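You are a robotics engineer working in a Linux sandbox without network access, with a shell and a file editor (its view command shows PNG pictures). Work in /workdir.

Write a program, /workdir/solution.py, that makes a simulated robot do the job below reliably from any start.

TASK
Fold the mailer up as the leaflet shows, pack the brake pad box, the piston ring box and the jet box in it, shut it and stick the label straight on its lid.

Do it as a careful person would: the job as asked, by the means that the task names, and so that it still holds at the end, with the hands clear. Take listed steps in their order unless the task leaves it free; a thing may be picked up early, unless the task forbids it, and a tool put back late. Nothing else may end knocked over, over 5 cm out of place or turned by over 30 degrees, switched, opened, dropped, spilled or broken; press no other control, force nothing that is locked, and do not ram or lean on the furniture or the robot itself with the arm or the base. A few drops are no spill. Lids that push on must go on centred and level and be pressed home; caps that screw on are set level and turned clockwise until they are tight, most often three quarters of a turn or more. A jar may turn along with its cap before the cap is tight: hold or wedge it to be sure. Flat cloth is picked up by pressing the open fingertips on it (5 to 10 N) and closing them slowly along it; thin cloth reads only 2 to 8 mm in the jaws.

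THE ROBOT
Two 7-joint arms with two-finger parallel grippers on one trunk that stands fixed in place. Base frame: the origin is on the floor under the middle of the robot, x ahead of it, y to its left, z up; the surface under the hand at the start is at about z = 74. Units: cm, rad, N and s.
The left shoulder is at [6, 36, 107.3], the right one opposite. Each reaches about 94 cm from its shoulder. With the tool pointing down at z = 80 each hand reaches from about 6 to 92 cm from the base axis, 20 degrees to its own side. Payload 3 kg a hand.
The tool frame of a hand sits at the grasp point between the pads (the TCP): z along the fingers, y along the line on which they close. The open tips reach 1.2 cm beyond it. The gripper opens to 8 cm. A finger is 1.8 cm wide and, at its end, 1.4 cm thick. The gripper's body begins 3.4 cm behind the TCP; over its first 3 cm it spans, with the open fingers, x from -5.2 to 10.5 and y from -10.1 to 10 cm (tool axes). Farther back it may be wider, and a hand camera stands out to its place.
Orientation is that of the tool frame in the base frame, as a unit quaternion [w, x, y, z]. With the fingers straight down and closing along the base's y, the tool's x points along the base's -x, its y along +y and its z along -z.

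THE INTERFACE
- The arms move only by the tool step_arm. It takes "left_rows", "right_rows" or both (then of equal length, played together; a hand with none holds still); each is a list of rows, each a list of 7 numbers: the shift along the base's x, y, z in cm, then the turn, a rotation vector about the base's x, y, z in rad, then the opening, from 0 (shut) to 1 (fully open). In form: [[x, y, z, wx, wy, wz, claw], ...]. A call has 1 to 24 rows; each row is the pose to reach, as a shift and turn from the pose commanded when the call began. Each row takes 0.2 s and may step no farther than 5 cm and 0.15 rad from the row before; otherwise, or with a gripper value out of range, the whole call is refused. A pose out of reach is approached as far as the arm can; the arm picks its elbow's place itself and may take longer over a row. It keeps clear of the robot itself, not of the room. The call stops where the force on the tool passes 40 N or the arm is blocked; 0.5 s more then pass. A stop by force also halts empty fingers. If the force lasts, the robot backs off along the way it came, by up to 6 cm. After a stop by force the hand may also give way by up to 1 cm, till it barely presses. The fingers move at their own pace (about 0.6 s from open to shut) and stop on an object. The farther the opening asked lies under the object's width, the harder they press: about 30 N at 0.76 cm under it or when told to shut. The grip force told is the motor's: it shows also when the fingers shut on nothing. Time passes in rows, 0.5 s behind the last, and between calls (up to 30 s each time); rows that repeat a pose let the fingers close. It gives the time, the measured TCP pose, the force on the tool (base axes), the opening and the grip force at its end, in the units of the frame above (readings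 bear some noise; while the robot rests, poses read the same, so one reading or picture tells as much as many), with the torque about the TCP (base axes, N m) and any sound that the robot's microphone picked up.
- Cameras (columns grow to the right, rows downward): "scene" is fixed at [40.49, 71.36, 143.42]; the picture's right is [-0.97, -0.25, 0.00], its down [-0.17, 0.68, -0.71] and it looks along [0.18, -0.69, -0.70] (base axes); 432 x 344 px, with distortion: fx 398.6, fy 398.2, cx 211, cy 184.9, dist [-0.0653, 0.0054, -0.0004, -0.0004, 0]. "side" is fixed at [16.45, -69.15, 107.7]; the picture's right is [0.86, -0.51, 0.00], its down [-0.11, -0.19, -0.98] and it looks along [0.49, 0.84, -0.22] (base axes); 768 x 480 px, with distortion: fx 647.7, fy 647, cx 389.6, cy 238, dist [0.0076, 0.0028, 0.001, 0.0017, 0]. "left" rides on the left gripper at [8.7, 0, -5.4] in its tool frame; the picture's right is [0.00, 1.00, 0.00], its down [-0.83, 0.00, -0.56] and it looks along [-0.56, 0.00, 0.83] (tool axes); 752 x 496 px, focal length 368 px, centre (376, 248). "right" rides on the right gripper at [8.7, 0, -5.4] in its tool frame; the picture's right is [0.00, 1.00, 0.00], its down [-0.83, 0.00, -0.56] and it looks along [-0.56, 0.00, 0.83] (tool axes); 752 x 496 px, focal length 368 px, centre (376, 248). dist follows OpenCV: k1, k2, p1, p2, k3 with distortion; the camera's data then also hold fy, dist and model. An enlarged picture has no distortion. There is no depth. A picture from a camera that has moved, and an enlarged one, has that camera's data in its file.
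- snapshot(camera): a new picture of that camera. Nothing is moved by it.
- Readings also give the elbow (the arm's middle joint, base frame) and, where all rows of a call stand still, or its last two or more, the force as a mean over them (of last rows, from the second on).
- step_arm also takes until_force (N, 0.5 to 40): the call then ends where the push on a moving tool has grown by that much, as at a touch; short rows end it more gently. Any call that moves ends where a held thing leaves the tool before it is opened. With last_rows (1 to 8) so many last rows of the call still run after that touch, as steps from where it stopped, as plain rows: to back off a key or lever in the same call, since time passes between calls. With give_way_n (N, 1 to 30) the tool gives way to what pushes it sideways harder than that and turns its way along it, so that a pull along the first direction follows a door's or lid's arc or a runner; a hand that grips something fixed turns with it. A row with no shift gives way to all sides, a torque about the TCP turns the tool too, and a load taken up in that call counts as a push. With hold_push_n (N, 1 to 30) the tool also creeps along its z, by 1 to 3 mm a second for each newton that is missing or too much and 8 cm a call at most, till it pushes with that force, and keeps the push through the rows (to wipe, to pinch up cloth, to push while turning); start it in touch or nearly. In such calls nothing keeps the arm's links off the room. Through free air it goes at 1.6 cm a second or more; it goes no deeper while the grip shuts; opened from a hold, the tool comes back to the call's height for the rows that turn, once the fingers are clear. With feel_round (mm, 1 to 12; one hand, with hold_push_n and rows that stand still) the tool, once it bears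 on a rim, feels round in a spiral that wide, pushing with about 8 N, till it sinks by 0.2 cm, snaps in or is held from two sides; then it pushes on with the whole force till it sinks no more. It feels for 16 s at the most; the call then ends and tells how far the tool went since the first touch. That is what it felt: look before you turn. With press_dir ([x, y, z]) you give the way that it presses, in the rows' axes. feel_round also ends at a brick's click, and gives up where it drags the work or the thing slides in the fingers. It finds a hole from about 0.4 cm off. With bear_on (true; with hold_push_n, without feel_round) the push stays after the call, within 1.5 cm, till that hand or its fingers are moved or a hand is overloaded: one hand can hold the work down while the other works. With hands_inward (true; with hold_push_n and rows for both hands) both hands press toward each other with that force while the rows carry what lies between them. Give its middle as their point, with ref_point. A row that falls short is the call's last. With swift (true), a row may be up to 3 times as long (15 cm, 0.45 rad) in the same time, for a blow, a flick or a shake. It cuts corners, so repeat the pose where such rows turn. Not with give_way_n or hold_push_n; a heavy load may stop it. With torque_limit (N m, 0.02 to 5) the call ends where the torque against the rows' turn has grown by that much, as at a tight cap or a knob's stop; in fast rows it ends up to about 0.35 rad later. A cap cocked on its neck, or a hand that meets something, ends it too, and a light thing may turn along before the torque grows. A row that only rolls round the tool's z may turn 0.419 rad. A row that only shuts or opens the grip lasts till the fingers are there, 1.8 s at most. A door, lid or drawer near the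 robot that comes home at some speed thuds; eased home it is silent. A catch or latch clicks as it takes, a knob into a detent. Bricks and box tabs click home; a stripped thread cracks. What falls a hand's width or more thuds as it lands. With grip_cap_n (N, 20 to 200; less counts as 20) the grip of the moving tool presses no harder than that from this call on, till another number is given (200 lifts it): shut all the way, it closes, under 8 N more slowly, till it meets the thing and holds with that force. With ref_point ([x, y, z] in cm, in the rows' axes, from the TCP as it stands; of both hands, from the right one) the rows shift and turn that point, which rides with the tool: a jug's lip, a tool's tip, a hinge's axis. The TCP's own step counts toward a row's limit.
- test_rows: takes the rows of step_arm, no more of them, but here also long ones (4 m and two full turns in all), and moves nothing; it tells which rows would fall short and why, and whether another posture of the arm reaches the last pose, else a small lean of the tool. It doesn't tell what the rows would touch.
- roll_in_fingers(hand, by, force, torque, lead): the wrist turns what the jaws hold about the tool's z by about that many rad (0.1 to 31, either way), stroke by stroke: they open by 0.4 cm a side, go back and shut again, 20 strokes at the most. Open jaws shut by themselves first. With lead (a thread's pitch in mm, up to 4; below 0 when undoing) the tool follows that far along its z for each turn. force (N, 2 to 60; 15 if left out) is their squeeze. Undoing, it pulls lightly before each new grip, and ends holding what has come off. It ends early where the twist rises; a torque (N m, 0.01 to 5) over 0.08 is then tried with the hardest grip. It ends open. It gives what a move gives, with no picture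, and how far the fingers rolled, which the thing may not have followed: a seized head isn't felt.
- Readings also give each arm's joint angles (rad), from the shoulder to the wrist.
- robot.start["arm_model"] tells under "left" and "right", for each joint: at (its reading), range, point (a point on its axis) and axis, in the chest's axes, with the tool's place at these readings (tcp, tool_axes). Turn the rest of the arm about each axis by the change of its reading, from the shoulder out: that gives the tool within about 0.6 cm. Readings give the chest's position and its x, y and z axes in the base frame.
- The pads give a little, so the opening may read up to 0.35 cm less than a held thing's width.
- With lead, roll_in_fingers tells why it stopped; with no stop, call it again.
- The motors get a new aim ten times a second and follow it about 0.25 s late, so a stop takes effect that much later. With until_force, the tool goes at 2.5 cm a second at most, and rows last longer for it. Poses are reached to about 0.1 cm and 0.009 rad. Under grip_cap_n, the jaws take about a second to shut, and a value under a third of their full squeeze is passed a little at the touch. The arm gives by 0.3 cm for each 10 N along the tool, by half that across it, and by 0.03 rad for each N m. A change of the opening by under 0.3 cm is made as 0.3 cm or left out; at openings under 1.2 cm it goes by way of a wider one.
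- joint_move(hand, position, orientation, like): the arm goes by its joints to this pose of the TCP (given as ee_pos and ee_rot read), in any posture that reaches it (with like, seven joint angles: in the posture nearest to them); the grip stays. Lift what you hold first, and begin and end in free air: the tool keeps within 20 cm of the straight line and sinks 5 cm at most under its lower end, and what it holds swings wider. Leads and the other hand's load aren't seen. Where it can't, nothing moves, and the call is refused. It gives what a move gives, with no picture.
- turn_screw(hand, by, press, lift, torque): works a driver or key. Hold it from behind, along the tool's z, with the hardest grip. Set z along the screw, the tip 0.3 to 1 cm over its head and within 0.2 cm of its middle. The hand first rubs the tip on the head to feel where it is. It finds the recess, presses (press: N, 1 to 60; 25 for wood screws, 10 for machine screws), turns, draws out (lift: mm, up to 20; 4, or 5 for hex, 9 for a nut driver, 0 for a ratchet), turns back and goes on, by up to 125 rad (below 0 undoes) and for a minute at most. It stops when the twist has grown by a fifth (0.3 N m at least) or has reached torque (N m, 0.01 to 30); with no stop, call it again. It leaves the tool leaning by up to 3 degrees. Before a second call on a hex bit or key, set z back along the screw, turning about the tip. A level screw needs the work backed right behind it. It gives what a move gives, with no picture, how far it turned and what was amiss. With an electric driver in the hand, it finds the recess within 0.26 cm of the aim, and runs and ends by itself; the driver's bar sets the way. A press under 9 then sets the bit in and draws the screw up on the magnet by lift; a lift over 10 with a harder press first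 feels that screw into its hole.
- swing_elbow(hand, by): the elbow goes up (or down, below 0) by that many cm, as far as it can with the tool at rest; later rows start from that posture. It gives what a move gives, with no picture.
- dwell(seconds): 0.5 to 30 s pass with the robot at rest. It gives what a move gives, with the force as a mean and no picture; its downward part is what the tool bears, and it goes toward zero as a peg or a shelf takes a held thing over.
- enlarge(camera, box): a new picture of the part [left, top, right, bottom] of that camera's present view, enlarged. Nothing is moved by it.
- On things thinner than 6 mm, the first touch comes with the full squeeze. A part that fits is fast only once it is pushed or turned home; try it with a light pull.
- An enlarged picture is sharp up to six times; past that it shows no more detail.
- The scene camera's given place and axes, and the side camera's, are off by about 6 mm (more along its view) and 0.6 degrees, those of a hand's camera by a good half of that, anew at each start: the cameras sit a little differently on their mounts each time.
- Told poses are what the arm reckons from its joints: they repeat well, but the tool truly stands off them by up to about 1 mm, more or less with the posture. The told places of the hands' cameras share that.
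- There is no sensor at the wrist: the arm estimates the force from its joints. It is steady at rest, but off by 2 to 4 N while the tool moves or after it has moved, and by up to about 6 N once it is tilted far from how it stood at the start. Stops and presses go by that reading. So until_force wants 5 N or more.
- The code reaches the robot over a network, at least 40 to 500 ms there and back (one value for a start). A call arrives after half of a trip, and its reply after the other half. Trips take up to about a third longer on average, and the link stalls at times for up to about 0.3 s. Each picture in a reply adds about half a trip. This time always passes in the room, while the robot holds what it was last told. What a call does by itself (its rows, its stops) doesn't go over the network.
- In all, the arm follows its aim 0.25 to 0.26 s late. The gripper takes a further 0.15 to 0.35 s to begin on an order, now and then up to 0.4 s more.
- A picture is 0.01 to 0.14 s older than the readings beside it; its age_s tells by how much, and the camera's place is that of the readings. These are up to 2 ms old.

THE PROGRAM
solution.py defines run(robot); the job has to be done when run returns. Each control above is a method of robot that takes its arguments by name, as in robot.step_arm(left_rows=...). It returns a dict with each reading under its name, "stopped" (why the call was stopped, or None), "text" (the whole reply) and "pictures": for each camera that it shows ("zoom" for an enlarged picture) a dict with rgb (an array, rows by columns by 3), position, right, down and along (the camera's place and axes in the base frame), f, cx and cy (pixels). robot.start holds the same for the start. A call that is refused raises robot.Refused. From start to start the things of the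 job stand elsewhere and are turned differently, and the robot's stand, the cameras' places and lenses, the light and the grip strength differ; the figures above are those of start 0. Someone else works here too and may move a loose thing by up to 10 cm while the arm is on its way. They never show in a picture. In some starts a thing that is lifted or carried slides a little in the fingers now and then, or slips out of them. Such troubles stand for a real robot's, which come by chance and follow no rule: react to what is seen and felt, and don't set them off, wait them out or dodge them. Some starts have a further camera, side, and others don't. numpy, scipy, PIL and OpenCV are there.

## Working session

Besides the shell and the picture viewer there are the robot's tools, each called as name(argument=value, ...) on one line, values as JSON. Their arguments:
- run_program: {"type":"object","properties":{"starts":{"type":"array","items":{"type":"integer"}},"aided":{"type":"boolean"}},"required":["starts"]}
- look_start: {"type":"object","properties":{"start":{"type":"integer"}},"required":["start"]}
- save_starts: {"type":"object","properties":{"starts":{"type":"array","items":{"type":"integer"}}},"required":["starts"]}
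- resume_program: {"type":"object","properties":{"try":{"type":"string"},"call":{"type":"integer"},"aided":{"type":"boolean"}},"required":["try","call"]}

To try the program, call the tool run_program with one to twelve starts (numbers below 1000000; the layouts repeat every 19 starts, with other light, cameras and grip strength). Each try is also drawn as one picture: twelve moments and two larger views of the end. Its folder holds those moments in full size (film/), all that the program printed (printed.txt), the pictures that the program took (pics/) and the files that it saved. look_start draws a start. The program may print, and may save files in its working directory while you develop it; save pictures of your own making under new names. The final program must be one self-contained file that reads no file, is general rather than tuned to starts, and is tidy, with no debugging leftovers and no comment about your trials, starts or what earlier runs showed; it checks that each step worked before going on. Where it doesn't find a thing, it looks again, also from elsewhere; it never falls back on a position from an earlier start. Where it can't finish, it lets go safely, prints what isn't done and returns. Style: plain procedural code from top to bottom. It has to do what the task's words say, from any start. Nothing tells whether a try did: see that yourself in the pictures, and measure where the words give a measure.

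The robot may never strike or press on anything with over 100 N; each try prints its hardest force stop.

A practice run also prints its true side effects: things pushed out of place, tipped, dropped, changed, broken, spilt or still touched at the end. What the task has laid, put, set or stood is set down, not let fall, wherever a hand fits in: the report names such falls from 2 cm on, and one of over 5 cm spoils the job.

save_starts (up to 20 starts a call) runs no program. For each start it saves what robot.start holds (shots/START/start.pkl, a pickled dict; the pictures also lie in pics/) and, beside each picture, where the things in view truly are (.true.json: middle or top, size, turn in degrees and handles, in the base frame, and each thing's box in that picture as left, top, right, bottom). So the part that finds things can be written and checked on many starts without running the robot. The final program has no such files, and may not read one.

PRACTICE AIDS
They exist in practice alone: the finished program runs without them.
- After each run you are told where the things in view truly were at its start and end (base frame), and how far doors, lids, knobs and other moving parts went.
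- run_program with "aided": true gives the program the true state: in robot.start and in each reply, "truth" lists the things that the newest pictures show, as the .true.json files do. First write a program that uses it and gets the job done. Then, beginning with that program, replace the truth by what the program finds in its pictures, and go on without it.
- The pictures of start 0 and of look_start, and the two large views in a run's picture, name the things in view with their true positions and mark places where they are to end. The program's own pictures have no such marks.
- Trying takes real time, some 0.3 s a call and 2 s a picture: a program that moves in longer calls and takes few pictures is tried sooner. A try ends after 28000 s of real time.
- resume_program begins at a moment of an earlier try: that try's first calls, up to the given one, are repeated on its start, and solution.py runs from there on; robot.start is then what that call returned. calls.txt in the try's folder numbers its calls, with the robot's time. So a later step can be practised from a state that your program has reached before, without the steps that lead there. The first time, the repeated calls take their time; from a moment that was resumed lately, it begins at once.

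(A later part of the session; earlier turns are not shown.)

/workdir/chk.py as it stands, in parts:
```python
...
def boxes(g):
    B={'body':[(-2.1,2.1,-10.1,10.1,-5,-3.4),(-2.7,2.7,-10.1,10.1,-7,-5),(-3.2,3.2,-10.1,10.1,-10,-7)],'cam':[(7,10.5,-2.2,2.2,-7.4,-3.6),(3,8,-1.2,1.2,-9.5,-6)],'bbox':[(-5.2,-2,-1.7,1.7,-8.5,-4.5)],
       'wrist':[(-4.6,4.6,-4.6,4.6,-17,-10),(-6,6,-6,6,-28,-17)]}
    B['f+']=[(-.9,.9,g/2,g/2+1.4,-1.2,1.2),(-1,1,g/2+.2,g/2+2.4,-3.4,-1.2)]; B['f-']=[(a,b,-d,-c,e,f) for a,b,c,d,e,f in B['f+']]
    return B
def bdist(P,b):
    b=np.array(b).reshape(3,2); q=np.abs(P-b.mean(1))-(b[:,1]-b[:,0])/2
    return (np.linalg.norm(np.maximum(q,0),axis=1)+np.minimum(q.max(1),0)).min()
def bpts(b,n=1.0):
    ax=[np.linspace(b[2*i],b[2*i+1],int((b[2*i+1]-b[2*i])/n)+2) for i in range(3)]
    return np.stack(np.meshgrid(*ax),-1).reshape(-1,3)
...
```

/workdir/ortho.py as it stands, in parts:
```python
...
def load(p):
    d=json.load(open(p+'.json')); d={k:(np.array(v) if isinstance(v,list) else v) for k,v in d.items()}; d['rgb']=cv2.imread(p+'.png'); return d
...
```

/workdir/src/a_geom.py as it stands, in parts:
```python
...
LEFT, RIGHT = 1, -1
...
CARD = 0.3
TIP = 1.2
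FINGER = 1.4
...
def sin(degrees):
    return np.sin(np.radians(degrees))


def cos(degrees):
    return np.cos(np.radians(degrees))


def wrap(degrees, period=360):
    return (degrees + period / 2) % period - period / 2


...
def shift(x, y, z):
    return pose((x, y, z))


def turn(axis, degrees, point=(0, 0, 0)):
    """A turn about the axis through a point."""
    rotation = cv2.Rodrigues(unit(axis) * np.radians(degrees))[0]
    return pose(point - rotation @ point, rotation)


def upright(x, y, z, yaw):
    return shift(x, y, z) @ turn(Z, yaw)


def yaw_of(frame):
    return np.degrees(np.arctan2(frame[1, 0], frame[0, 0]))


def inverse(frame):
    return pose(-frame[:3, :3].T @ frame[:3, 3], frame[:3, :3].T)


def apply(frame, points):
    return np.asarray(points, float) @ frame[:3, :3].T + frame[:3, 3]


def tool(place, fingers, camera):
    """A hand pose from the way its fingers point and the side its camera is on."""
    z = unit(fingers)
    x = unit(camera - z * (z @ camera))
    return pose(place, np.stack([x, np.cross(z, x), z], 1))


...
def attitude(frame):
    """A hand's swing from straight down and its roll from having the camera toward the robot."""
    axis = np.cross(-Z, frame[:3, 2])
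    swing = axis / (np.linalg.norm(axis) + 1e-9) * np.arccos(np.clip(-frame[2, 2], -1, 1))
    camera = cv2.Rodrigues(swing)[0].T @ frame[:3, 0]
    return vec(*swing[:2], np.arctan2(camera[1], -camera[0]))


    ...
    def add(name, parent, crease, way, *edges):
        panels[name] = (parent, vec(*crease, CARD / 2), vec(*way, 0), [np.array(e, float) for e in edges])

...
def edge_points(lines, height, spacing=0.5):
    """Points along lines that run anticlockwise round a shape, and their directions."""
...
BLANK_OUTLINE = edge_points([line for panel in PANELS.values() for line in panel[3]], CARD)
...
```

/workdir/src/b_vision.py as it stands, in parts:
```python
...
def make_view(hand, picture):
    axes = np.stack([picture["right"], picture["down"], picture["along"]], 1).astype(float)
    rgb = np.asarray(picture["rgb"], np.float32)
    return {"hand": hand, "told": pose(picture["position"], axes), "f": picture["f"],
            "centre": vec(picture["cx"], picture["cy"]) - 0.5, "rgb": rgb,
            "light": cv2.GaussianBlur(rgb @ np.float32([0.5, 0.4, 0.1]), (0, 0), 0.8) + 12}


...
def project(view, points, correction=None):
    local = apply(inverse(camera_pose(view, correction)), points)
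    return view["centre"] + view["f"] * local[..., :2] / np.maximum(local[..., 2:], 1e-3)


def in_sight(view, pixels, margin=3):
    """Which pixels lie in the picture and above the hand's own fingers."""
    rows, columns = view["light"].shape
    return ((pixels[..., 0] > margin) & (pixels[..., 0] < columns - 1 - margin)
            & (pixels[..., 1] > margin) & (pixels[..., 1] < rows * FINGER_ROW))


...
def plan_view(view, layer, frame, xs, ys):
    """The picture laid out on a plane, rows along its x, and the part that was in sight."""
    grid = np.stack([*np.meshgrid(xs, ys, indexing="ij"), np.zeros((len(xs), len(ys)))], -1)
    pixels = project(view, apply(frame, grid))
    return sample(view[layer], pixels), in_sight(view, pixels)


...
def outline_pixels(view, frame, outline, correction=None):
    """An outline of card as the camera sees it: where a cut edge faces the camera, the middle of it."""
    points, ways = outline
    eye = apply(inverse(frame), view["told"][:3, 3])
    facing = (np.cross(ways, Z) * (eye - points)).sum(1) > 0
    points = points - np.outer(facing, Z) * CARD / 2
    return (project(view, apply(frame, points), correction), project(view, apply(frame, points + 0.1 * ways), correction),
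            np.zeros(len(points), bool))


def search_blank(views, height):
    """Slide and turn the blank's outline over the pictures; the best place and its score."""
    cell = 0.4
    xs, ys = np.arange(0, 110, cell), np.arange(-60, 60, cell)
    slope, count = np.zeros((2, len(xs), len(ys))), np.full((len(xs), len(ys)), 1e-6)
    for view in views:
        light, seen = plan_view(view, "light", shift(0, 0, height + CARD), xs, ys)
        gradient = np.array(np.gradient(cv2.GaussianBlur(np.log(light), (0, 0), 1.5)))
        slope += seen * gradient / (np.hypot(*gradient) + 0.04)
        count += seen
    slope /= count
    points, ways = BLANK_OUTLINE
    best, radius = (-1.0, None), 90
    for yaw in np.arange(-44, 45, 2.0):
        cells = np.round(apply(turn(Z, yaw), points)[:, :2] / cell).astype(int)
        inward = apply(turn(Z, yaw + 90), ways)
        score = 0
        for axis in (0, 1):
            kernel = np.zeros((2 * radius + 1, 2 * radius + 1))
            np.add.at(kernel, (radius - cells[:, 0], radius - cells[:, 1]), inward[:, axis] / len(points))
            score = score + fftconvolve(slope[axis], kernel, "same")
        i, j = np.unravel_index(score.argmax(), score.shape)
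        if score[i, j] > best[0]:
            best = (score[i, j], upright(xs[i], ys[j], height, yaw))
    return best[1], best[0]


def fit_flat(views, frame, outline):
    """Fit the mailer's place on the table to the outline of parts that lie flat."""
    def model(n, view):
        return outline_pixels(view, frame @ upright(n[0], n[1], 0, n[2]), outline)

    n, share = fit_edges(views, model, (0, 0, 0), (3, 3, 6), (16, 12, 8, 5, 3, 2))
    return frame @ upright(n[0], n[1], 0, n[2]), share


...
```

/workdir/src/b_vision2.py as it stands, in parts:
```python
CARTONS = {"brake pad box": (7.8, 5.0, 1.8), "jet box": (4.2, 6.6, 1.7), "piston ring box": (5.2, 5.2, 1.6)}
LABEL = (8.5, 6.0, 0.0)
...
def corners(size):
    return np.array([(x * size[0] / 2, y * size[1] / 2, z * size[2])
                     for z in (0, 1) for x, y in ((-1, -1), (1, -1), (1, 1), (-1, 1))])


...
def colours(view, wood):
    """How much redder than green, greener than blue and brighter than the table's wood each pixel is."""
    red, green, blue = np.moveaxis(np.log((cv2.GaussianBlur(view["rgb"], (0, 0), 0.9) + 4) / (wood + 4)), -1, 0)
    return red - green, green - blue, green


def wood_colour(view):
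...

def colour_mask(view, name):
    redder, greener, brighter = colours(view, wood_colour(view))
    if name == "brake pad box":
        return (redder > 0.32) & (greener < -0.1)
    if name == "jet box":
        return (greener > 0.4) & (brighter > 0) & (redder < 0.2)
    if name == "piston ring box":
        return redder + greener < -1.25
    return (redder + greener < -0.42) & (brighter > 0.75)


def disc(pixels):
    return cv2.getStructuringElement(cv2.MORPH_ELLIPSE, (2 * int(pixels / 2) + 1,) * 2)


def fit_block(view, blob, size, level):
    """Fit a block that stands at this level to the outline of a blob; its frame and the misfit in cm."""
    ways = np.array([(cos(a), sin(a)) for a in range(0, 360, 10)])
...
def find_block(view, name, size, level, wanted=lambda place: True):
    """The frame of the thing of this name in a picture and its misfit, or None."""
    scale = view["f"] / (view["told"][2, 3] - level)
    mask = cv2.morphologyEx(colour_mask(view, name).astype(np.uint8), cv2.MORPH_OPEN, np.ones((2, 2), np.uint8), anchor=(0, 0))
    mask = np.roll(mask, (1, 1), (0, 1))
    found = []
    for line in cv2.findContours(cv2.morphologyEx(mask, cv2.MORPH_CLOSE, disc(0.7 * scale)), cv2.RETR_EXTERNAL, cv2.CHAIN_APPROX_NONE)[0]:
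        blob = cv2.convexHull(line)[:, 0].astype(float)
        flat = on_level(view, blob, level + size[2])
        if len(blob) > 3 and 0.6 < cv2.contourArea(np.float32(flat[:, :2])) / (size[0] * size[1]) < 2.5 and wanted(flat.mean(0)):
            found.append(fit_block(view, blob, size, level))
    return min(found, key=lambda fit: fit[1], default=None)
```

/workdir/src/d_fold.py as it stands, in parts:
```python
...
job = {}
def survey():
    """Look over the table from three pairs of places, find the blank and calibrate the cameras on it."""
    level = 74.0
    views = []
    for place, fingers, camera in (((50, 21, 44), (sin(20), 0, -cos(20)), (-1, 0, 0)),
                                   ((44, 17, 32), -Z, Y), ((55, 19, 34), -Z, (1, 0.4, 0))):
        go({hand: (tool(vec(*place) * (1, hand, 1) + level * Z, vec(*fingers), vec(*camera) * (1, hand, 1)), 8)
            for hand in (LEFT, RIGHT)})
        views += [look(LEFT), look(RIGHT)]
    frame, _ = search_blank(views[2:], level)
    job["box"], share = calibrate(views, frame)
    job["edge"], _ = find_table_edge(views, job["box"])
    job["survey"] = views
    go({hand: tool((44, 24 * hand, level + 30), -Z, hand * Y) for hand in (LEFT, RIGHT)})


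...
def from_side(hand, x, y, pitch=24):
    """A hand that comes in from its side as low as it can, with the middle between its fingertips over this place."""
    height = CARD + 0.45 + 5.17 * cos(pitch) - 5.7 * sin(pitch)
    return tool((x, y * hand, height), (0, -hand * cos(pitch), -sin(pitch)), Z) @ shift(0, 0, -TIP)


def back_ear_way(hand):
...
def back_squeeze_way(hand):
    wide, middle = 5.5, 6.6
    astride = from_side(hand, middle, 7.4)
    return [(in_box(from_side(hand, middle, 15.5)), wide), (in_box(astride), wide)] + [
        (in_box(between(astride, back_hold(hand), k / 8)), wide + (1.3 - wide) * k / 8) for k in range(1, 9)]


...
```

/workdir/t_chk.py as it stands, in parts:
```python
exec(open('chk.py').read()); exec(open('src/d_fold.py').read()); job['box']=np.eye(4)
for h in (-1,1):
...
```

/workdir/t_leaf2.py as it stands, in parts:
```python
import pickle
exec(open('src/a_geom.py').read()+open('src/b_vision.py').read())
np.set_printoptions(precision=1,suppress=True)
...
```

View /workdir/v/f.jpg

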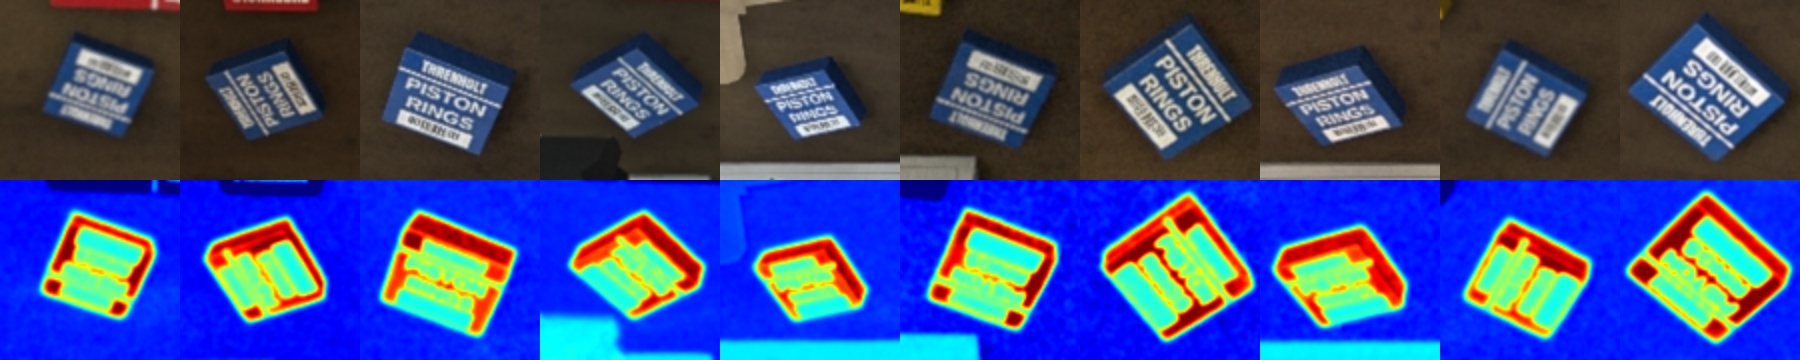

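```bash
cd /workdir && python3 - <<'EOF'
s=open('src/b_vision2.py').read()
s=s.replace('''def colour_mask(view, name):
''','''def disc(pixels):
    return cv2.getStructuringElement(cv2.MORPH_ELLIPSE, (2 * int(pixels / 2) + 1,) * 2)


def colour_mask(view, name, scale):
''').replace('''        return redder + greener < -1.25
    return (redder + greener < -0.42) & (brighter > 0.75)


def disc(pixels):
    return cv2.getStructuringElement(cv2.MORPH_ELLIPSE, (2 * int(pixels / 2) + 1,) * 2)
''','''        deep = cv2.morphologyEx(np.uint8(redder + greener < -1.15), cv2.MORPH_OPEN, disc(3))
        return (redder + greener < -0.8) & (cv2.dilate(deep, disc(5 * scale)) > 0)
    return (redder + greener < -0.28) & (brighter > 0.7)
''').replace('''    mask = cv2.morphologyEx(colour_mask(view, name).astype(np.uint8), cv2.MORPH_OPEN, np.ones((2, 2), np.uint8), anchor=(0, 0))
    mask = np.roll(mask, (1, 1), (0, 1))
    found = []
    for line in cv2.findContours(cv2.morphologyEx(mask, cv2.MORPH_CLOSE, disc(0.7 * scale)), cv2.RETR_EXTERNAL, cv2.CHAIN_APPROX_NONE)[0]:
''','''    mask = cv2.medianBlur(np.uint8(colour_mask(view, name, scale)), 3)
    mask = cv2.morphologyEx(mask, cv2.MORPH_CLOSE, disc(0.7 * scale))
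    if name == "label":
        cv2.drawContours(mask, cv2.findContours(mask, cv2.RETR_EXTERNAL, cv2.CHAIN_APPROX_NONE)[0], -1, 1, cv2.FILLED)
        mask = cv2.morphologyEx(mask, cv2.MORPH_OPEN, disc(1.6 * scale))
    found = []
    for line in cv2.findContours(mask, cv2.RETR_EXTERNAL, cv2.CHAIN_APPROX_NONE)[0]:
''')
open('src/b_vision2.py','w').write(s)
EOF
cat > t_box.py <<'EOF'
import pickle,time,json,glob
exec(''.join(open('src/'+f).read() for f in ('a_geom.py','b_vision.py','b_vision2.py')))
np.set_printoptions(precision=2,suppress=True,linewidth=170)
L=pickle.load(open('lay.pkl','rb')); ims=[]
def lab(v,s):
    r=find_block(v,'label',LABEL,81.5); T=L[s]['T']['label']; u=project(v,T['centre'])
    if not in_sight(v,u,10): return 'lab out'+('' if r is None else ' but m%.2f'%r[1])
    u=u.astype(int); im=v['rgb'].astype(np.uint8)[:,:,::-1].copy()
    if r: [cv2.circle(im,tuple(p.astype(int)),2,(0,0,255),-1) for p in project(v,apply(r[0],corners(LABEL)))]
    ims.append(np.pad(im,((90,90),(90,90),(0,0)))[u[1]:u[1]+180,u[0]:u[0]+180])
    return 'lab none' if r is None else 'lab %s %5.1f m%.2f'%(r[0][:2,3]-T['centre'][:2],wrap(yaw_of(r[0])-T['yaw']-90,180),r[1])
for s in range(19):
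    st=pickle.load(open(f'shots/{s}/start.pkl','rb')); v=make_view(LEFT,st['pictures']['left']); out=[]
    for n,size in list(CARTONS.items())[2:]:
        r=find_block(v,n,size,74); T=L[s]['T'][n]
        if r is None: out.append('%s none'%n[:3]); continue
        out.append('%s %s %5.1f m%.2f'%(n[:3],r[0][:2,3]-T['centre'][:2],wrap(yaw_of(r[0])-T['yaw'],90),r[1]))
    print(s,' | '.join(out),lab(make_view(RIGHT,st['pictures']['right']),s))
for s in (0,1,3,9,18):
    V=[make_view(LEFT if h=='left' else RIGHT,p) for h,_,p in pickle.load(open(f'runs/013_start{s}/views.pkl','rb'))]
    print(s,' | '.join(lab(v,s) for v in V[1::2]))
ims+=[ims[0]*0]*(-len(ims)%9)
cv2.imwrite('v/f.jpg',np.vstack([np.hstack(ims[i:i+9]) for i in range(0,len(ims),9)]))
EOF
python3 t_box.py
```

```text
0 pis [-0.26  0.37]  -1.7 m0.07 lab [ -3.94 -12.21] -65.4 m0.46
1 pis [0.33 0.08]  -0.7 m0.06 lab [ 2.99 -1.39] -13.6 m0.61
2 pis [-0.05 -0.27]  -1.2 m0.06 lab [ -1.7  -10.26] -85.5 m0.50
3 pis [0.29 0.09]  -0.6 m0.09 lab [ 0.48 -0.41]  -0.6 m0.21
4 pis [ 0.2  -0.18]   0.0 m0.07 lab [ 0.79 -0.2 ]  -0.7 m0.13
5 pis [ 0.38 -0.22]  -2.6 m0.06 lab [ 0.41 -0.07]  -4.6 m0.21
6 pis [-0.44  0.46]  -1.4 m0.06 lab none
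7 pis [-0.13  0.06]   0.9 m0.07 lab [ 1.39 -0.23]  -2.5 m0.19
8 pis [ 0.69 -0.11]  -0.9 m0.06 lab [0.15 0.04]   1.2 m0.17
9 pis [ 0.03 -0.19]  -0.8 m0.08 lab out but m0.61
10 pis [-0.03  0.09]  -1.6 m0.07 lab [ 0.07 -0.15]  -1.7 m0.14
11 pis [-0.39  0.22]  -0.2 m0.07 lab none
12 pis [-0.08  0.3 ]   0.1 m0.04 lab [ 0.53 -0.56]  -0.3 m0.15
13 pis [ 0.38 -0.67]   0.1 m0.03 lab [0.33 0.19]  -1.8 m0.22
14 pis [ 0.5  -0.62]  -0.0 m0.04 lab [ 0.48 -0.62]  -0.7 m0.15
15 pis [-0.12 -0.04]   0.1 m0.04 lab [ 0.24 -0.16]  -2.7 m0.18
16 pis [ 0.55 -0.24]  -1.1 m0.09 lab [0.09 0.01]  -3.1 m0.58
17 pis [ 0.26 -0.04]  -0.5 m0.04 lab [  0.36 -15.7 ] -67.1 m0.60
18 pis [-0.11 -0.07]  -1.5 m0.07 lab [-0.1   0.08]  -0.6 m0.15
0 lab [ -5.52 -13.61] -65.6 m0.41 | lab out | lab out but m0.74
1 lab [  2.11 -13.03] -78.9 m0.48 | lab out but m2.34 | lab out
3 lab [ 0.38 -0.5 ]   0.4 m0.15 | lab out but m2.46 | lab out
9 lab out but m0.52 | lab [0.21 0.02]   0.4 m0.14 | lab [-0.16  0.23]  -0.3 m0.12
18 lab out but m0.55 | lab out | lab [ 0.19 -0.05]   0.8 m0.16
```

View /workdir/v/f.jpg

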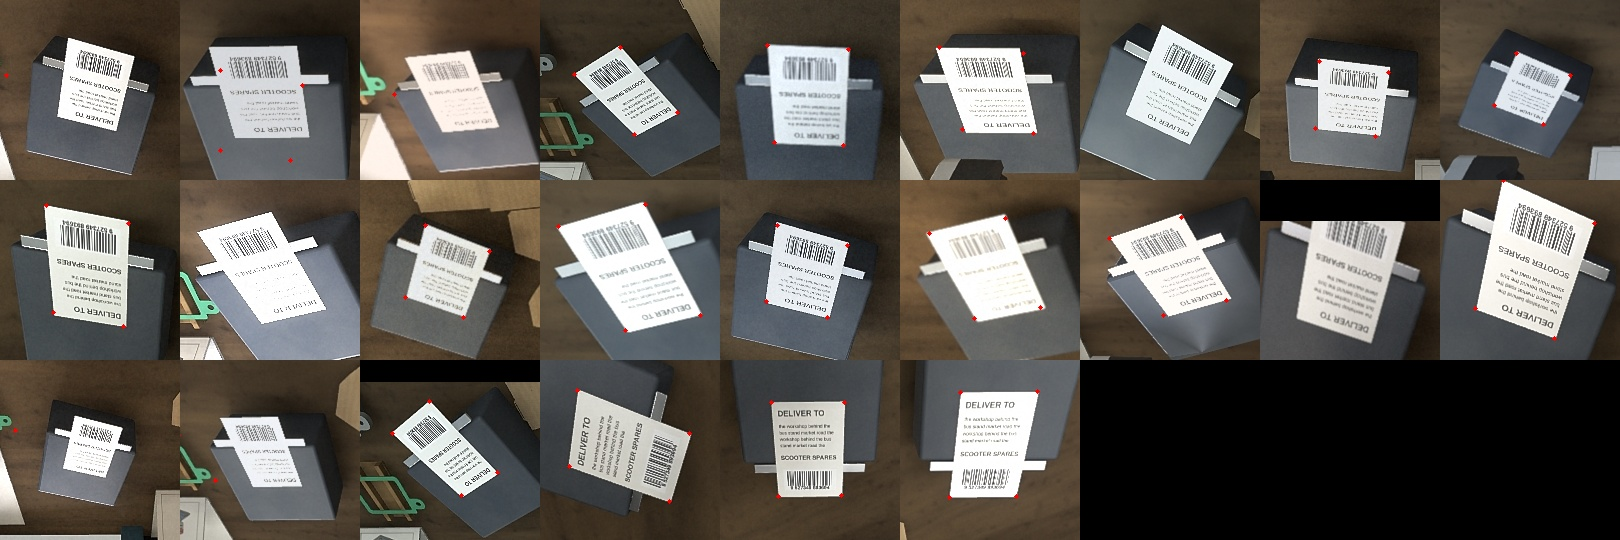

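```bash
cd /workdir && python3 - <<'EOF'
s=open('src/b_vision.py').read()
old=s[s.index("def search_blank"):s.index("def fit_flat")]
new='''def search_outline(views, outline, level, window, cell, yaws):
    """Slide and turn the outline of a light shape over the pictures; the best place and its score."""
    points, ways = outline
    xs, ys = (np.arange(low, high, cell) for low, high in window)
    slope, count = np.zeros((2, len(xs), len(ys))), np.full((len(xs), len(ys)), 1e-6)
    for view in views:
        light, seen = plan_view(view, "light", shift(0, 0, level + points[0, 2]), xs, ys)
        gradient = np.array(np.gradient(cv2.GaussianBlur(np.log(light), (0, 0), 1.5)))
        slope += seen * gradient / (np.hypot(*gradient) + 0.04)
        count += seen
    slope /= count
    best, radius = (-1.0, None), int(np.linalg.norm(points, axis=1).max() / cell) + 1
    for yaw in yaws:
        cells = np.round(apply(turn(Z, yaw), points)[:, :2] / cell).astype(int)
        inward = apply(turn(Z, yaw + 90), ways)
        score = 0
        for axis in (0, 1):
            kernel = np.zeros((2 * radius + 1, 2 * radius + 1))
            np.add.at(kernel, (radius - cells[:, 0], radius - cells[:, 1]), inward[:, axis] / len(points))
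            score = score + fftconvolve(slope[axis], kernel, "same")
        i, j = np.unravel_index(score.argmax(), score.shape)
        if score[i, j] > best[0]:
            best = (score[i, j], upright(xs[i], ys[j], level, yaw))
    return best[1], best[0]


'''
s=s.replace(old,new)
s=s.replace('''def fit_flat(views, frame, outline):
    """Fit the mailer's place on the table to the outline of parts that lie flat."""''','''def fit_flat(views, frame, outline, reaches=(16, 12, 8, 5, 3, 2)):
    """Fit the place of a thing to the outline of parts that lie flat."""''').replace("(3, 3, 6), (16, 12, 8, 5, 3, 2))","(3, 3, 6), reaches)")
s=s.replace("points = points - np.outer(facing, Z) * CARD / 2","points = points - np.outer(facing, Z) * np.minimum(points[:, 2:], CARD) / 2")
open('src/b_vision.py','w').write(s)
s=open('src/d_fold.py').read()
s=s.replace("search_blank(views[2:], level)","search_outline(views[2:], BLANK_OUTLINE, level, ((0, 110), (-60, 60)), 0.4, range(-44, 45, 2))")
open('src/d_fold.py','w').write(s)
s=open('src/b_vision2.py').read()
s=s.replace('''    if name == "piston ring box":
        deep = cv2.morphologyEx(np.uint8(redder + greener < -1.15), cv2.MORPH_OPEN, disc(3))
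        return (redder + greener < -0.8) & (cv2.dilate(deep, disc(5 * scale)) > 0)
    return (redder + greener < -0.28) & (brighter > 0.7)
''','''    deep = cv2.morphologyEx(np.uint8(redder + greener < -1.15), cv2.MORPH_OPEN, disc(3))
    return (redder + greener < -0.8) & (cv2.dilate(deep, disc(5 * scale)) > 0)
''').replace('''    if name == "label":
        cv2.drawContours(mask, cv2.findContours(mask, cv2.RETR_EXTERNAL, cv2.CHAIN_APPROX_NONE)[0], -1, 1, cv2.FILLED)
        mask = cv2.morphologyEx(mask, cv2.MORPH_OPEN, disc(1.6 * scale))
''','')
s+='''

LABEL_OUTLINE = edge_points([corners(LABEL)[[0, 1, 2, 3, 0], :2]], 0.0, 0.25)


def find_label(view, level, window, yaws=range(-60, 61, 4)):
    """The frame of the label at this level, x along it, and the share of its outline that was found."""
    frame, _ = search_outline([view], LABEL_OUTLINE, level, window, 0.2, yaws)
    frame, share = fit_flat([view], frame, LABEL_OUTLINE, (4, 3, 2))
    return frame, share * in_sight(view, project(view, apply(frame, LABEL_OUTLINE[0]))).mean()
'''
open('src/b_vision2.py','w').write(s)
s=open('t_box.py').read()
s=s.replace("r=find_block(v,'label',LABEL,81.5)","r=find_label(v,81.5,((35,L[s]['edge']+48),(-50,-2)))").replace("list(CARTONS.items())[2:]","[]")
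open('t_box.py','w').write(s)
EOF
time python3 t_box.py
```

```text
0  lab [-0.3  0.3]   0.1 m1.00
1  lab [ 0.33 -0.78]  -0.4 m0.47
2  lab [0.38 0.23]   0.0 m1.00
3  lab [ 0.34 -0.44]   0.5 m0.70
4  lab [ 0.68 -0.21]  -0.5 m0.82
5  lab [ 0.15 -0.06]  -0.1 m0.68
6  lab [-0.08  0.52]   0.2 m1.00
7  lab [ 0.87 -0.14]   0.2 m0.47
8  lab [-0.07  0.13]   0.6 m0.79
9  lab out but m0.51
10  lab [-0.06 -0.14]  -1.6 m0.51
11  lab [ 0.17 -0.45]  -0.3 m0.75
12  lab [ 0.31 -0.46]   0.5 m0.96
13  lab [0.23 0.16]   0.4 m0.55
14  lab [ 0.14 -0.65]  -0.4 m0.50
15  lab [-0.08 -0.01]  -0.5 m0.50
16  lab [-0.19  0.23]  -0.2 m0.62
17  lab [ 0.14 -0.29]  -0.3 m0.69
18  lab [-0.19  0.1 ]   0.2 m0.97
0 lab [-0.28  0.13]   0.2 m0.97 | lab out but m0.34 | lab out but m0.46
1 lab [ 0.36 -0.9 ]   0.9 m0.62 | lab out but m0.31 | lab out but m0.38
3 lab [ 0.29 -0.53]   0.4 m0.79 | lab out but m0.29 | lab out but m0.34
9 lab out but m0.52 | lab [ 0.23 -0.06]  -0.4 m0.60 | lab [-0.06  0.23]  -0.5 m0.98
18 lab out but m0.53 | lab out but m0.24 | lab [ 0.2  -0.06]   0.4 m0.96
real	0m2.909s
user	0m2.921s
sys	0m0.143s
```

```bash
cd /workdir && cat > t_shift.py <<'EOF'
import pickle
exec(open('chk.py').read()); exec(open('src/b_vision.py').read()+open('src/b_vision2.py').read()+open('src/d_fold.py').read())
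L=pickle.load(open('lay.pkl','rb')); job['box']=np.eye(4)
ways=back_ear_way(RIGHT)[::3]+back_squeeze_way(RIGHT)[::3]+[(from_side(RIGHT,2,15.5),0),(shift(0,-2,7)@back_squeeze_way(RIGHT)[0][0],5)]
P=np.vstack([apply(H,np.vstack([bpts(b,1.2) for bs in boxes(g).values() for b in bs])) for H,g in ways]); P=P[P[:,2]<10]
for s in range(19):
    d=L[s]; st=pickle.load(open(f'shots/{s}/start.pkl','rb')); v=make_view(LEFT,st['pictures']['left'])
    xs=np.arange(d['edge']+25,d['edge']+35,.5); ys=np.arange(15,55,.2); rgb,_=plan_view(v,'rgb',shift(0,0,74),xs,ys)
    br=np.median(np.log((rgb[...,1]+4)/(rgb[...,2]+4)),0); left=ys[np.nonzero(br>br[-25:].mean()+.15)[0].max()]
    e=min((25.6,30.7,35.6,40.6),key=lambda k:abs(k-d['edge'])); T=d['T']['label']; F=upright(*T['centre'][:2],0,T['yaw']+90); y0=d['M'][1,3]
    cl=[]
    for sh in range(0,15,2):
        Q=apply(inverse(F)@shift(e+7.33,y0+sh,0),P); cl.append(min(bdist(Q,(-1.85,9.95,-6,6,0,7.5)),bdist(Q,(-4.25,4.25,-3,3,7.4,7.6))))
    print(s,'edge %.1f/%.1f y0 %.1f yaw %.0f left-y0 %.1f'%(e,d['edge'],y0,yaw_of(d['M']),left-y0),'lab',(F[:2,3]-(e,y0)),'%.0f'%yaw_of(F),np.array(cl))
EOF
python3 t_shift.py
```

```text
0 edge 35.6/36.1 y0 1.0 yaw 3 left-y0 28.8 lab [ 35.5 -25. ] -17 [ 6.6  7.   7.6  8.2  8.7  9.5 10.4 10.6]
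1 edge 35.6/33.9 y0 -10.3 yaw -19 left-y0 34.3 lab [ 28.7 -28.6] 1 [0.4 1.5 2.7 3.2 4.5 4.5 4.5 4.5]
2 edge 30.7/29.1 y0 0.1 yaw -9 left-y0 33.5 lab [ 32.9 -29.6] 6 [4.5 5.2 6.2 7.  8.  8.4 8.4 8.4]
3 edge 35.6/33.7 y0 -11.9 yaw 18 left-y0 35.7 lab [ 25. -29.] 29 [-2.4 -2.1 -0.4  0.   0.3  0.3  0.2  0.5]
4 edge 30.7/30.5 y0 4.1 yaw -2 left-y0 34.9 lab [ 32.8 -25.8] -2 [4.5 4.6 4.7 5.3 6.2 7.5 8.5 8.6]
5 edge 35.6/36.3 y0 -9.7 yaw -17 left-y0 33.5 lab [ 37.3 -28.8] 0 [ 9.   9.2  9.7 10.5 11.5 12.7 13.1 13.1]
6 edge 30.7/30.7 y0 0.9 yaw -12 left-y0 33.1 lab [ 28.9 -24.2] -30 [0.  0.2 1.2 2.1 3.1 3.8 3.8 3.8]
7 edge 40.6/41.4 y0 3.2 yaw -10 left-y0 29.4 lab [ 32.6 -27.8] -9 [4.5 4.8 5.3 6.1 7.3 8.  8.  8.2]
8 edge 35.6/35.1 y0 -2.4 yaw -10 left-y0 26.2 lab [ 32.9 -30.3] -31 [5.4 6.4 7.4 7.8 7.8 7.8 7.9 8. ]
9 edge 25.6/25.7 y0 14.7 yaw -10 left-y0 24.7 lab [ 27.4 -33.2] -21 [2.4 2.5 2.5 2.4 2.6 3.  3.5 4.1]
10 edge 30.7/30.8 y0 -5.6 yaw 8 left-y0 34.6 lab [ 27.8 -24.6] -10 [-0.1  0.1  0.1  0.9  2.4  3.2  3.2  3.2]
11 edge 25.6/26.1 y0 7.0 yaw -9 left-y0 36.2 lab [ 27.9 -27.7] 15 [0.1 0.5 0.6 1.3 3.1 3.1 3.1 3.1]
12 edge 30.7/31.9 y0 -6.3 yaw 6 left-y0 40.3 lab [ 29.8 -19.7] -25 [0.7 0.7 0.7 1.  1.8 2.6 3.4 4.3]
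13 edge 30.7/31.8 y0 -2.0 yaw -18 left-y0 30.4 lab [ 28.  -28.8] 15 [0.6 0.7 0.8 2.3 3.2 3.2 3.2 3.2]
14 edge 35.6/35.6 y0 -6.6 yaw 7 left-y0 35.0 lab [ 38.5 -26.3] -18 [ 9.7 10.2 10.8 11.4 12.  12.7 13.6 13.6]
15 edge 30.7/30.3 y0 6.8 yaw -19 left-y0 27.6 lab [ 29.3 -32.5] 14 [2.  2.9 4.4 4.6 4.6 4.5 4.6 4.9]
16 edge 25.6/25.6 y0 -6.9 yaw -9 left-y0 30.7 lab [ 30.8 -31. ] 20 [3.  3.1 4.2 5.7 5.9 5.9 5.9 6. ]
17 edge 25.6/23.8 y0 -2.2 yaw 4 left-y0 36.2 lab [ 33.2 -24. ] -18 [4.2 4.5 5.1 5.7 6.3 7.1 8.  8.3]
18 edge 25.6/26.8 y0 -1.9 yaw -10 left-y0 31.1 lab [ 26.3 -26.9] -22 [-0.  -0.   0.5  1.4  1.4  1.3  1.4  1.5]
```

```bash
cd /workdir && cat > t_shift.py <<'EOF'
import pickle
exec(open('chk.py').read()); exec(open('src/b_vision.py').read()+open('src/b_vision2.py').read()+open('src/d_fold.py').read())
L=pickle.load(open('lay.pkl','rb')); job['box']=np.eye(4)
def hp(g):
    B=boxes(g); B.pop('wrist'); P=np.vstack([bpts(b,1.2) for bs in B.values() for b in bs])
    return np.vstack([P,[(r*cos(a),r*sin(a),z) for z in np.arange(-30,-10,1.) for r in [4.6 if z>-17 else 5.6] for a in range(0,360,15)]])
def yawed(H,a): return turn(Z,a,apply(H,(0,0,TIP)))@H
ways=back_ear_way(RIGHT)[::3]+back_squeeze_way(RIGHT)[::3]+[(from_side(RIGHT,2,15.5),0),(shift(0,-2,7)@back_squeeze_way(RIGHT)[0][0],5)]
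sets=[ways,[(yawed(H,-np.interp(-H[1,3],(9,15),(0,18))),g) for H,g in ways],back_squeeze_way(RIGHT)[1::4]]
PS=[np.vstack([apply(H,hp(g)) for H,g in w]) for w in sets]; PS=[P[P[:,2]<11] for P in PS]
for s in (1,3,6,9,10,11,12,13,15,18):
    d=L[s]; e=min((25.6,30.7,35.6,40.6),key=lambda k:abs(k-d['edge'])); T=d['T']['label']; F=upright(*T['centre'][:2],0,T['yaw']+90); y0=d['M'][1,3]
    out=[]
    for P in PS:
      cl=[]
      for sh in range(0,9,2):
        Q=apply(inverse(F)@shift(e+7.33,y0+sh,0),P); cl.append(min(bdist(Q,(-1.85,9.95,-6,6,0,7.5)),bdist(Q,(-4.25,4.25,-3,3,7.4,7.6))))
      out.append(np.array(cl))
    print(s,'lab',(F[:2,3]-(e,y0)),*out)
EOF
python3 t_shift.py
```

```text
1 lab [ 28.7 -28.6] [0.4 1.5 2.7 3.2 4.5] [3.  3.6 4.2 5.  6.2] [4.6 5.8 6.  6.4 6.8]
3 lab [ 25. -29.] [-2.4 -2.1 -0.4  1.3  1.9] [-0.7 -0.3  0.2  1.   2.7] [1.8 2.  2.5 3.  3.5]
6 lab [ 28.9 -24.2] [0.  0.2 1.2 2.1 3.1] [2.1 2.7 3.3 4.  4.9] [3.1 4.3 5.3 5.6 6. ]
9 lab [ 27.4 -33.2] [2.5 4.  4.4 4.9 5.4] [4.  4.8 5.8 7.  8. ] [5.4 5.9 6.6 7.2 7.9]
10 lab [ 27.8 -24.6] [-0.1  0.1  0.1  0.9  2.4] [1.5 1.9 2.5 3.1 3.8] [2.8 3.3 4.6 5.3 5.7]
11 lab [ 27.9 -27.7] [0.1 0.5 0.6 1.3 3.2] [1.8 2.4 3.  4.  4.6] [3.5 4.5 4.8 5.3 5.8]
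12 lab [ 29.8 -19.7] [0.7 0.7 0.7 1.  1.8] [1.9 2.4 3.  3.6 4.2] [1.8 2.6 3.4 4.5 5.9]
13 lab [ 28.  -28.8] [0.6 0.7 0.8 2.3 4.2] [2.2 2.8 3.6 4.4 5.1] [4.5 4.8 5.1 5.6 6.1]
15 lab [ 29.3 -32.5] [2.  2.9 4.4 5.9 6.2] [4.6 5.6 6.3 7.  8.1] [6.2 6.6 7.2 7.7 8.6]
18 lab [ 26.3 -26.9] [-0.  -0.   0.5  2.1  2.9] [0.8 1.4 2.2 2.9 3.7] [2.9 3.4 3.9 4.4 5. ]
```

```bash
cd /workdir && cat > src/e_pack.py <<'EOF'


# ---------------------------------------------------------------- packing

# Where each box goes on the mailer's floor, and how far in front of its middle it is gripped.
SLOTS = {"brake pad box": (0.3, 3.55, 0.0), "jet box": (-2.6, -2.75, 0.0), "piston ring box": (2.5, -2.9, 1.6)}
RIM = 7.47


def hand_blocks(width):
    """The hand as blocks in its own frame, each as lows and highs."""
    half = width / 2
    blocks = [((-2.1, -10.1, -5), (2.1, 10.1, -3.4)), ((-3.2, -10.1, -10), (3.2, 10.1, -5)), ((3, -2.2, -9.5), (10.5, 2.2, -3.5)),
              ((-5.2, -1.7, -8.5), (0, 1.7, -4.5)), ((-5, -5, -28), (5, 5, -10))]
    for side in (1, -1):
        blocks += [((-0.9, side * half, -1.2), (0.9, side * (half + FINGER), TIP)),
                   ((-1, side * half, -3.4), (1, side * (half + 2.4), -1.2))]
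    return np.sort(np.array(blocks, float), 1)


def clearance(frame, width, points):
    blocks = hand_blocks(width)
    outside = np.abs(apply(inverse(frame), points)[:, None] - blocks.mean(1)) - (blocks[:, 1] - blocks[:, 0]) / 2
    return float((np.linalg.norm(outside.clip(0), axis=2) + outside.max(2).clip(None, 0)).min())


def filled(frame, low, high, spacing=0.7):
    axes = [np.linspace(a, b, int((b - a) / spacing) + 2) for a, b in zip(low, high)]
    return apply(frame, np.stack(np.meshgrid(*axes), -1).reshape(-1, 3))


def leaflet_points(view, boxes):
    """Points in the leaflet, which shows as a large pale patch at the back and leans away from its foot."""
    level, cell = job["box"][2, 3], 0.5
    xs, ys = job["edge"][0, 3] + np.arange(30, 62, cell), np.arange(-20, 60, cell)
    redder, greener, brighter = colours(view, wood_colour(view))
    pale, seen = plan_view({**view, "pale": np.float32((redder + greener < -0.2) & (brighter > 0.6))}, "pale", shift(0, 0, level), xs, ys)
    count, parts, sizes, _ = cv2.connectedComponentsWithStats(np.uint8(seen & (pale > 0.5)))
    wide = [k for k in range(1, count) if sizes[k, cv2.CC_STAT_WIDTH] * cell > 14]
    rows, columns = np.nonzero(np.isin(parts, wide))
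    feet = [(xs[rows[columns == column].min()], ys[column]) for column in np.unique(columns)]
    points = [(x + 0.25 * height + back, y, level + height) for x, y in feet for height in range(1, 30, 2) for back in (0, 2, 4)]
    return np.array(points).reshape(-1, 3)


def obstacles(name, boxes, leaflet):
    points = [leaflet, filled(job["box"], (-6.3, -10, 0), (6.3, 10, RIM), 1.2), filled(job["box"], (5.5, -14.9, 7), (8.5, 14.9, 26), 1.2)]
    return np.vstack(points + [filled(frame, *corners(CARTONS[other])[[0, 6]]) for other, frame in boxes.items() if other != name])


def carton_grip(name, frame):
    """The hand on a box, so high that the box hangs well below the fingertips."""
    return frame @ tool((-SLOTS[name][2], 0, CARTONS[name][2] - 0.85 + TIP), -Z, -X)


def open_for(name):
    return CARTONS[name][1] + 1.2


def best_grip(name, boxes, leaflet):
    """Of the ways round in which a box fits its slot, the one that leaves the hand most room."""
    points, choices = obstacles(name, boxes, leaflet), []
    for angle in range(0, 360, 90 if CARTONS[name][0] == CARTONS[name][1] else 180):
        frame = boxes[name] @ turn(Z, angle)
        roll = np.degrees(attitude(carton_grip(name, frame))[2])
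        room = min(clearance(shift(0, 0, up) @ carton_grip(name, frame), open_for(name), points) for up in (0, 4, 8))
        if -100 < roll < 160:
            choices.append((min(room, 1.2) - abs(roll) / 900, frame))
    return max(choices, key=lambda choice: choice[0])
EOF
cat > t_pack.py <<'EOF'
import pickle
exec(''.join(open('src/'+f).read() for f in ('a_geom.py','b_vision.py','b_vision2.py','d_fold.py','e_pack.py')))
np.set_printoptions(precision=1,suppress=True,linewidth=170)
L=pickle.load(open('lay.pkl','rb')); SH={1:3,3:8,6:4,10:7,11:7,12:8,13:6,18:6}
for s in range(19):
    d=L[s]; e=min((25.6,30.7,35.6,40.6),key=lambda k:abs(k-d['edge'])); job['edge']=shift(e,0,74); job['box']=shift(e+7.33,d['M'][1,3]+SH.get(s,0),74)
    B={n:upright(*d['T'][n]['centre'][:2],74,d['T'][n]['yaw']+(90 if 'brake' in n else 0)) for n in CARTONS}
    v=make_view(LEFT,pickle.load(open(f'shots/{s}/start.pkl','rb'))['pictures']['left']); lf=leaflet_points(v,B); out=[]
    while B:
        G={n:best_grip(n,B,lf) for n in B}; n=max(G,key=lambda n:G[n][0]); g=carton_grip(n,G[n][1])
        out.append('%s %.1f roll%4.0f at %s'%(n[:3],G[n][0],np.degrees(attitude(g)[2]),g[:2,3].round().astype(int))); B.pop(n)
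    print(s,'foot %.1f left %.0f'%(lf[:,0].min()-e,lf[:,1].max()) if len(lf) else 'noleaf',' | '.join(out))
EOF
python3 t_pack.py
```

```text
0 noleaf pis 1.2 roll  22 at [66 33] | jet 1.1 roll  85 at [70 22] | bra 1.1 roll -88 at [59 34]
1 foot 51.2 left 13 pis 1.1 roll  45 at [80 21] | bra 1.1 roll  52 at [66 18] | jet 1.1 roll -75 at [66  6]
2 foot 50.2 left 24 bra 1.2 roll   1 at [62 26] | pis 1.2 roll -22 at [71 24] | jet 1.1 roll -68 at [70 16]
3 noleaf jet 1.2 roll  -9 at [64 17] | pis 1.2 roll  10 at [73 15] | bra -1.6 roll  17 at [55 19]
4 foot 50.8 left 30 bra 1.2 roll  15 at [60 34] | pis 1.2 roll  28 at [70 24] | jet 1.1 roll -79 at [59 24]
5 noleaf bra 1.2 roll -19 at [68 14] | pis 1.2 roll  30 at [77 13] | jet 1.1 roll -50 at [52 19]
6 noleaf jet 1.2 roll   9 at [76 30] | pis 1.2 roll -33 at [71 19] | bra 1.1 roll -89 at [62 23]
7 noleaf pis 1.2 roll   4 at [82 28] | jet 1.1 roll -85 at [72 19] | bra 1.2 roll   7 at [71 26]
8 noleaf bra 1.2 roll  -5 at [71 18] | pis 1.2 roll -16 at [77  4] | jet 1.1 roll -64 at [85 19]
9 foot 50.7 left 28 bra 1.2 roll -10 at [55 31] | pis 1.2 roll  31 at [69 36] | jet 1.2 roll  18 at [70 25]
10 foot 50.2 left 18 jet 1.1 roll -84 at [67 15] | pis 1.2 roll  24 at [74 20] | bra 1.1 roll -90 at [59 22]
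11 noleaf pis 1.2 roll   4 at [63 40] | bra 1.1 roll  59 at [53 37] | jet 1.1 roll -60 at [67 30]
12 foot 49.8 left 26 bra 1.2 roll  -5 at [52 29] | pis 1.2 roll -37 at [69 25] | jet 1.1 roll  85 at [60 17]
13 foot 51.2 left 22 bra 1.2 roll  14 at [62 22] | pis 0.6 roll -41 at [73 12] | jet 1.1 roll  81 at [66 14]
14 noleaf jet 1.2 roll  19 at [78 24] | pis 1.2 roll -20 at [77 12] | bra 1.2 roll -31 at [65 22]
15 foot 50.8 left 22 pis 1.2 roll  -3 at [69 23] | bra 1.2 roll   6 at [60 23] | jet 0.4 roll 107 at [82 29]
16 foot 30.2 left 54 bra 1.2 roll  19 at [57 17] | pis 1.2 roll  33 at [67 15] | jet 1.1 roll  85 at [60  8]
17 foot 51.2 left 23 pis 1.2 roll  25 at [66 19] | jet 1.1 roll  87 at [53 22] | bra 1.2 roll  -4 at [53 29]
18 foot 50.7 left 18 pis 1.2 roll -41 at [65 21] | jet 1.1 roll -79 at [60 13] | bra 1.1 roll -87 at [53 22]
```

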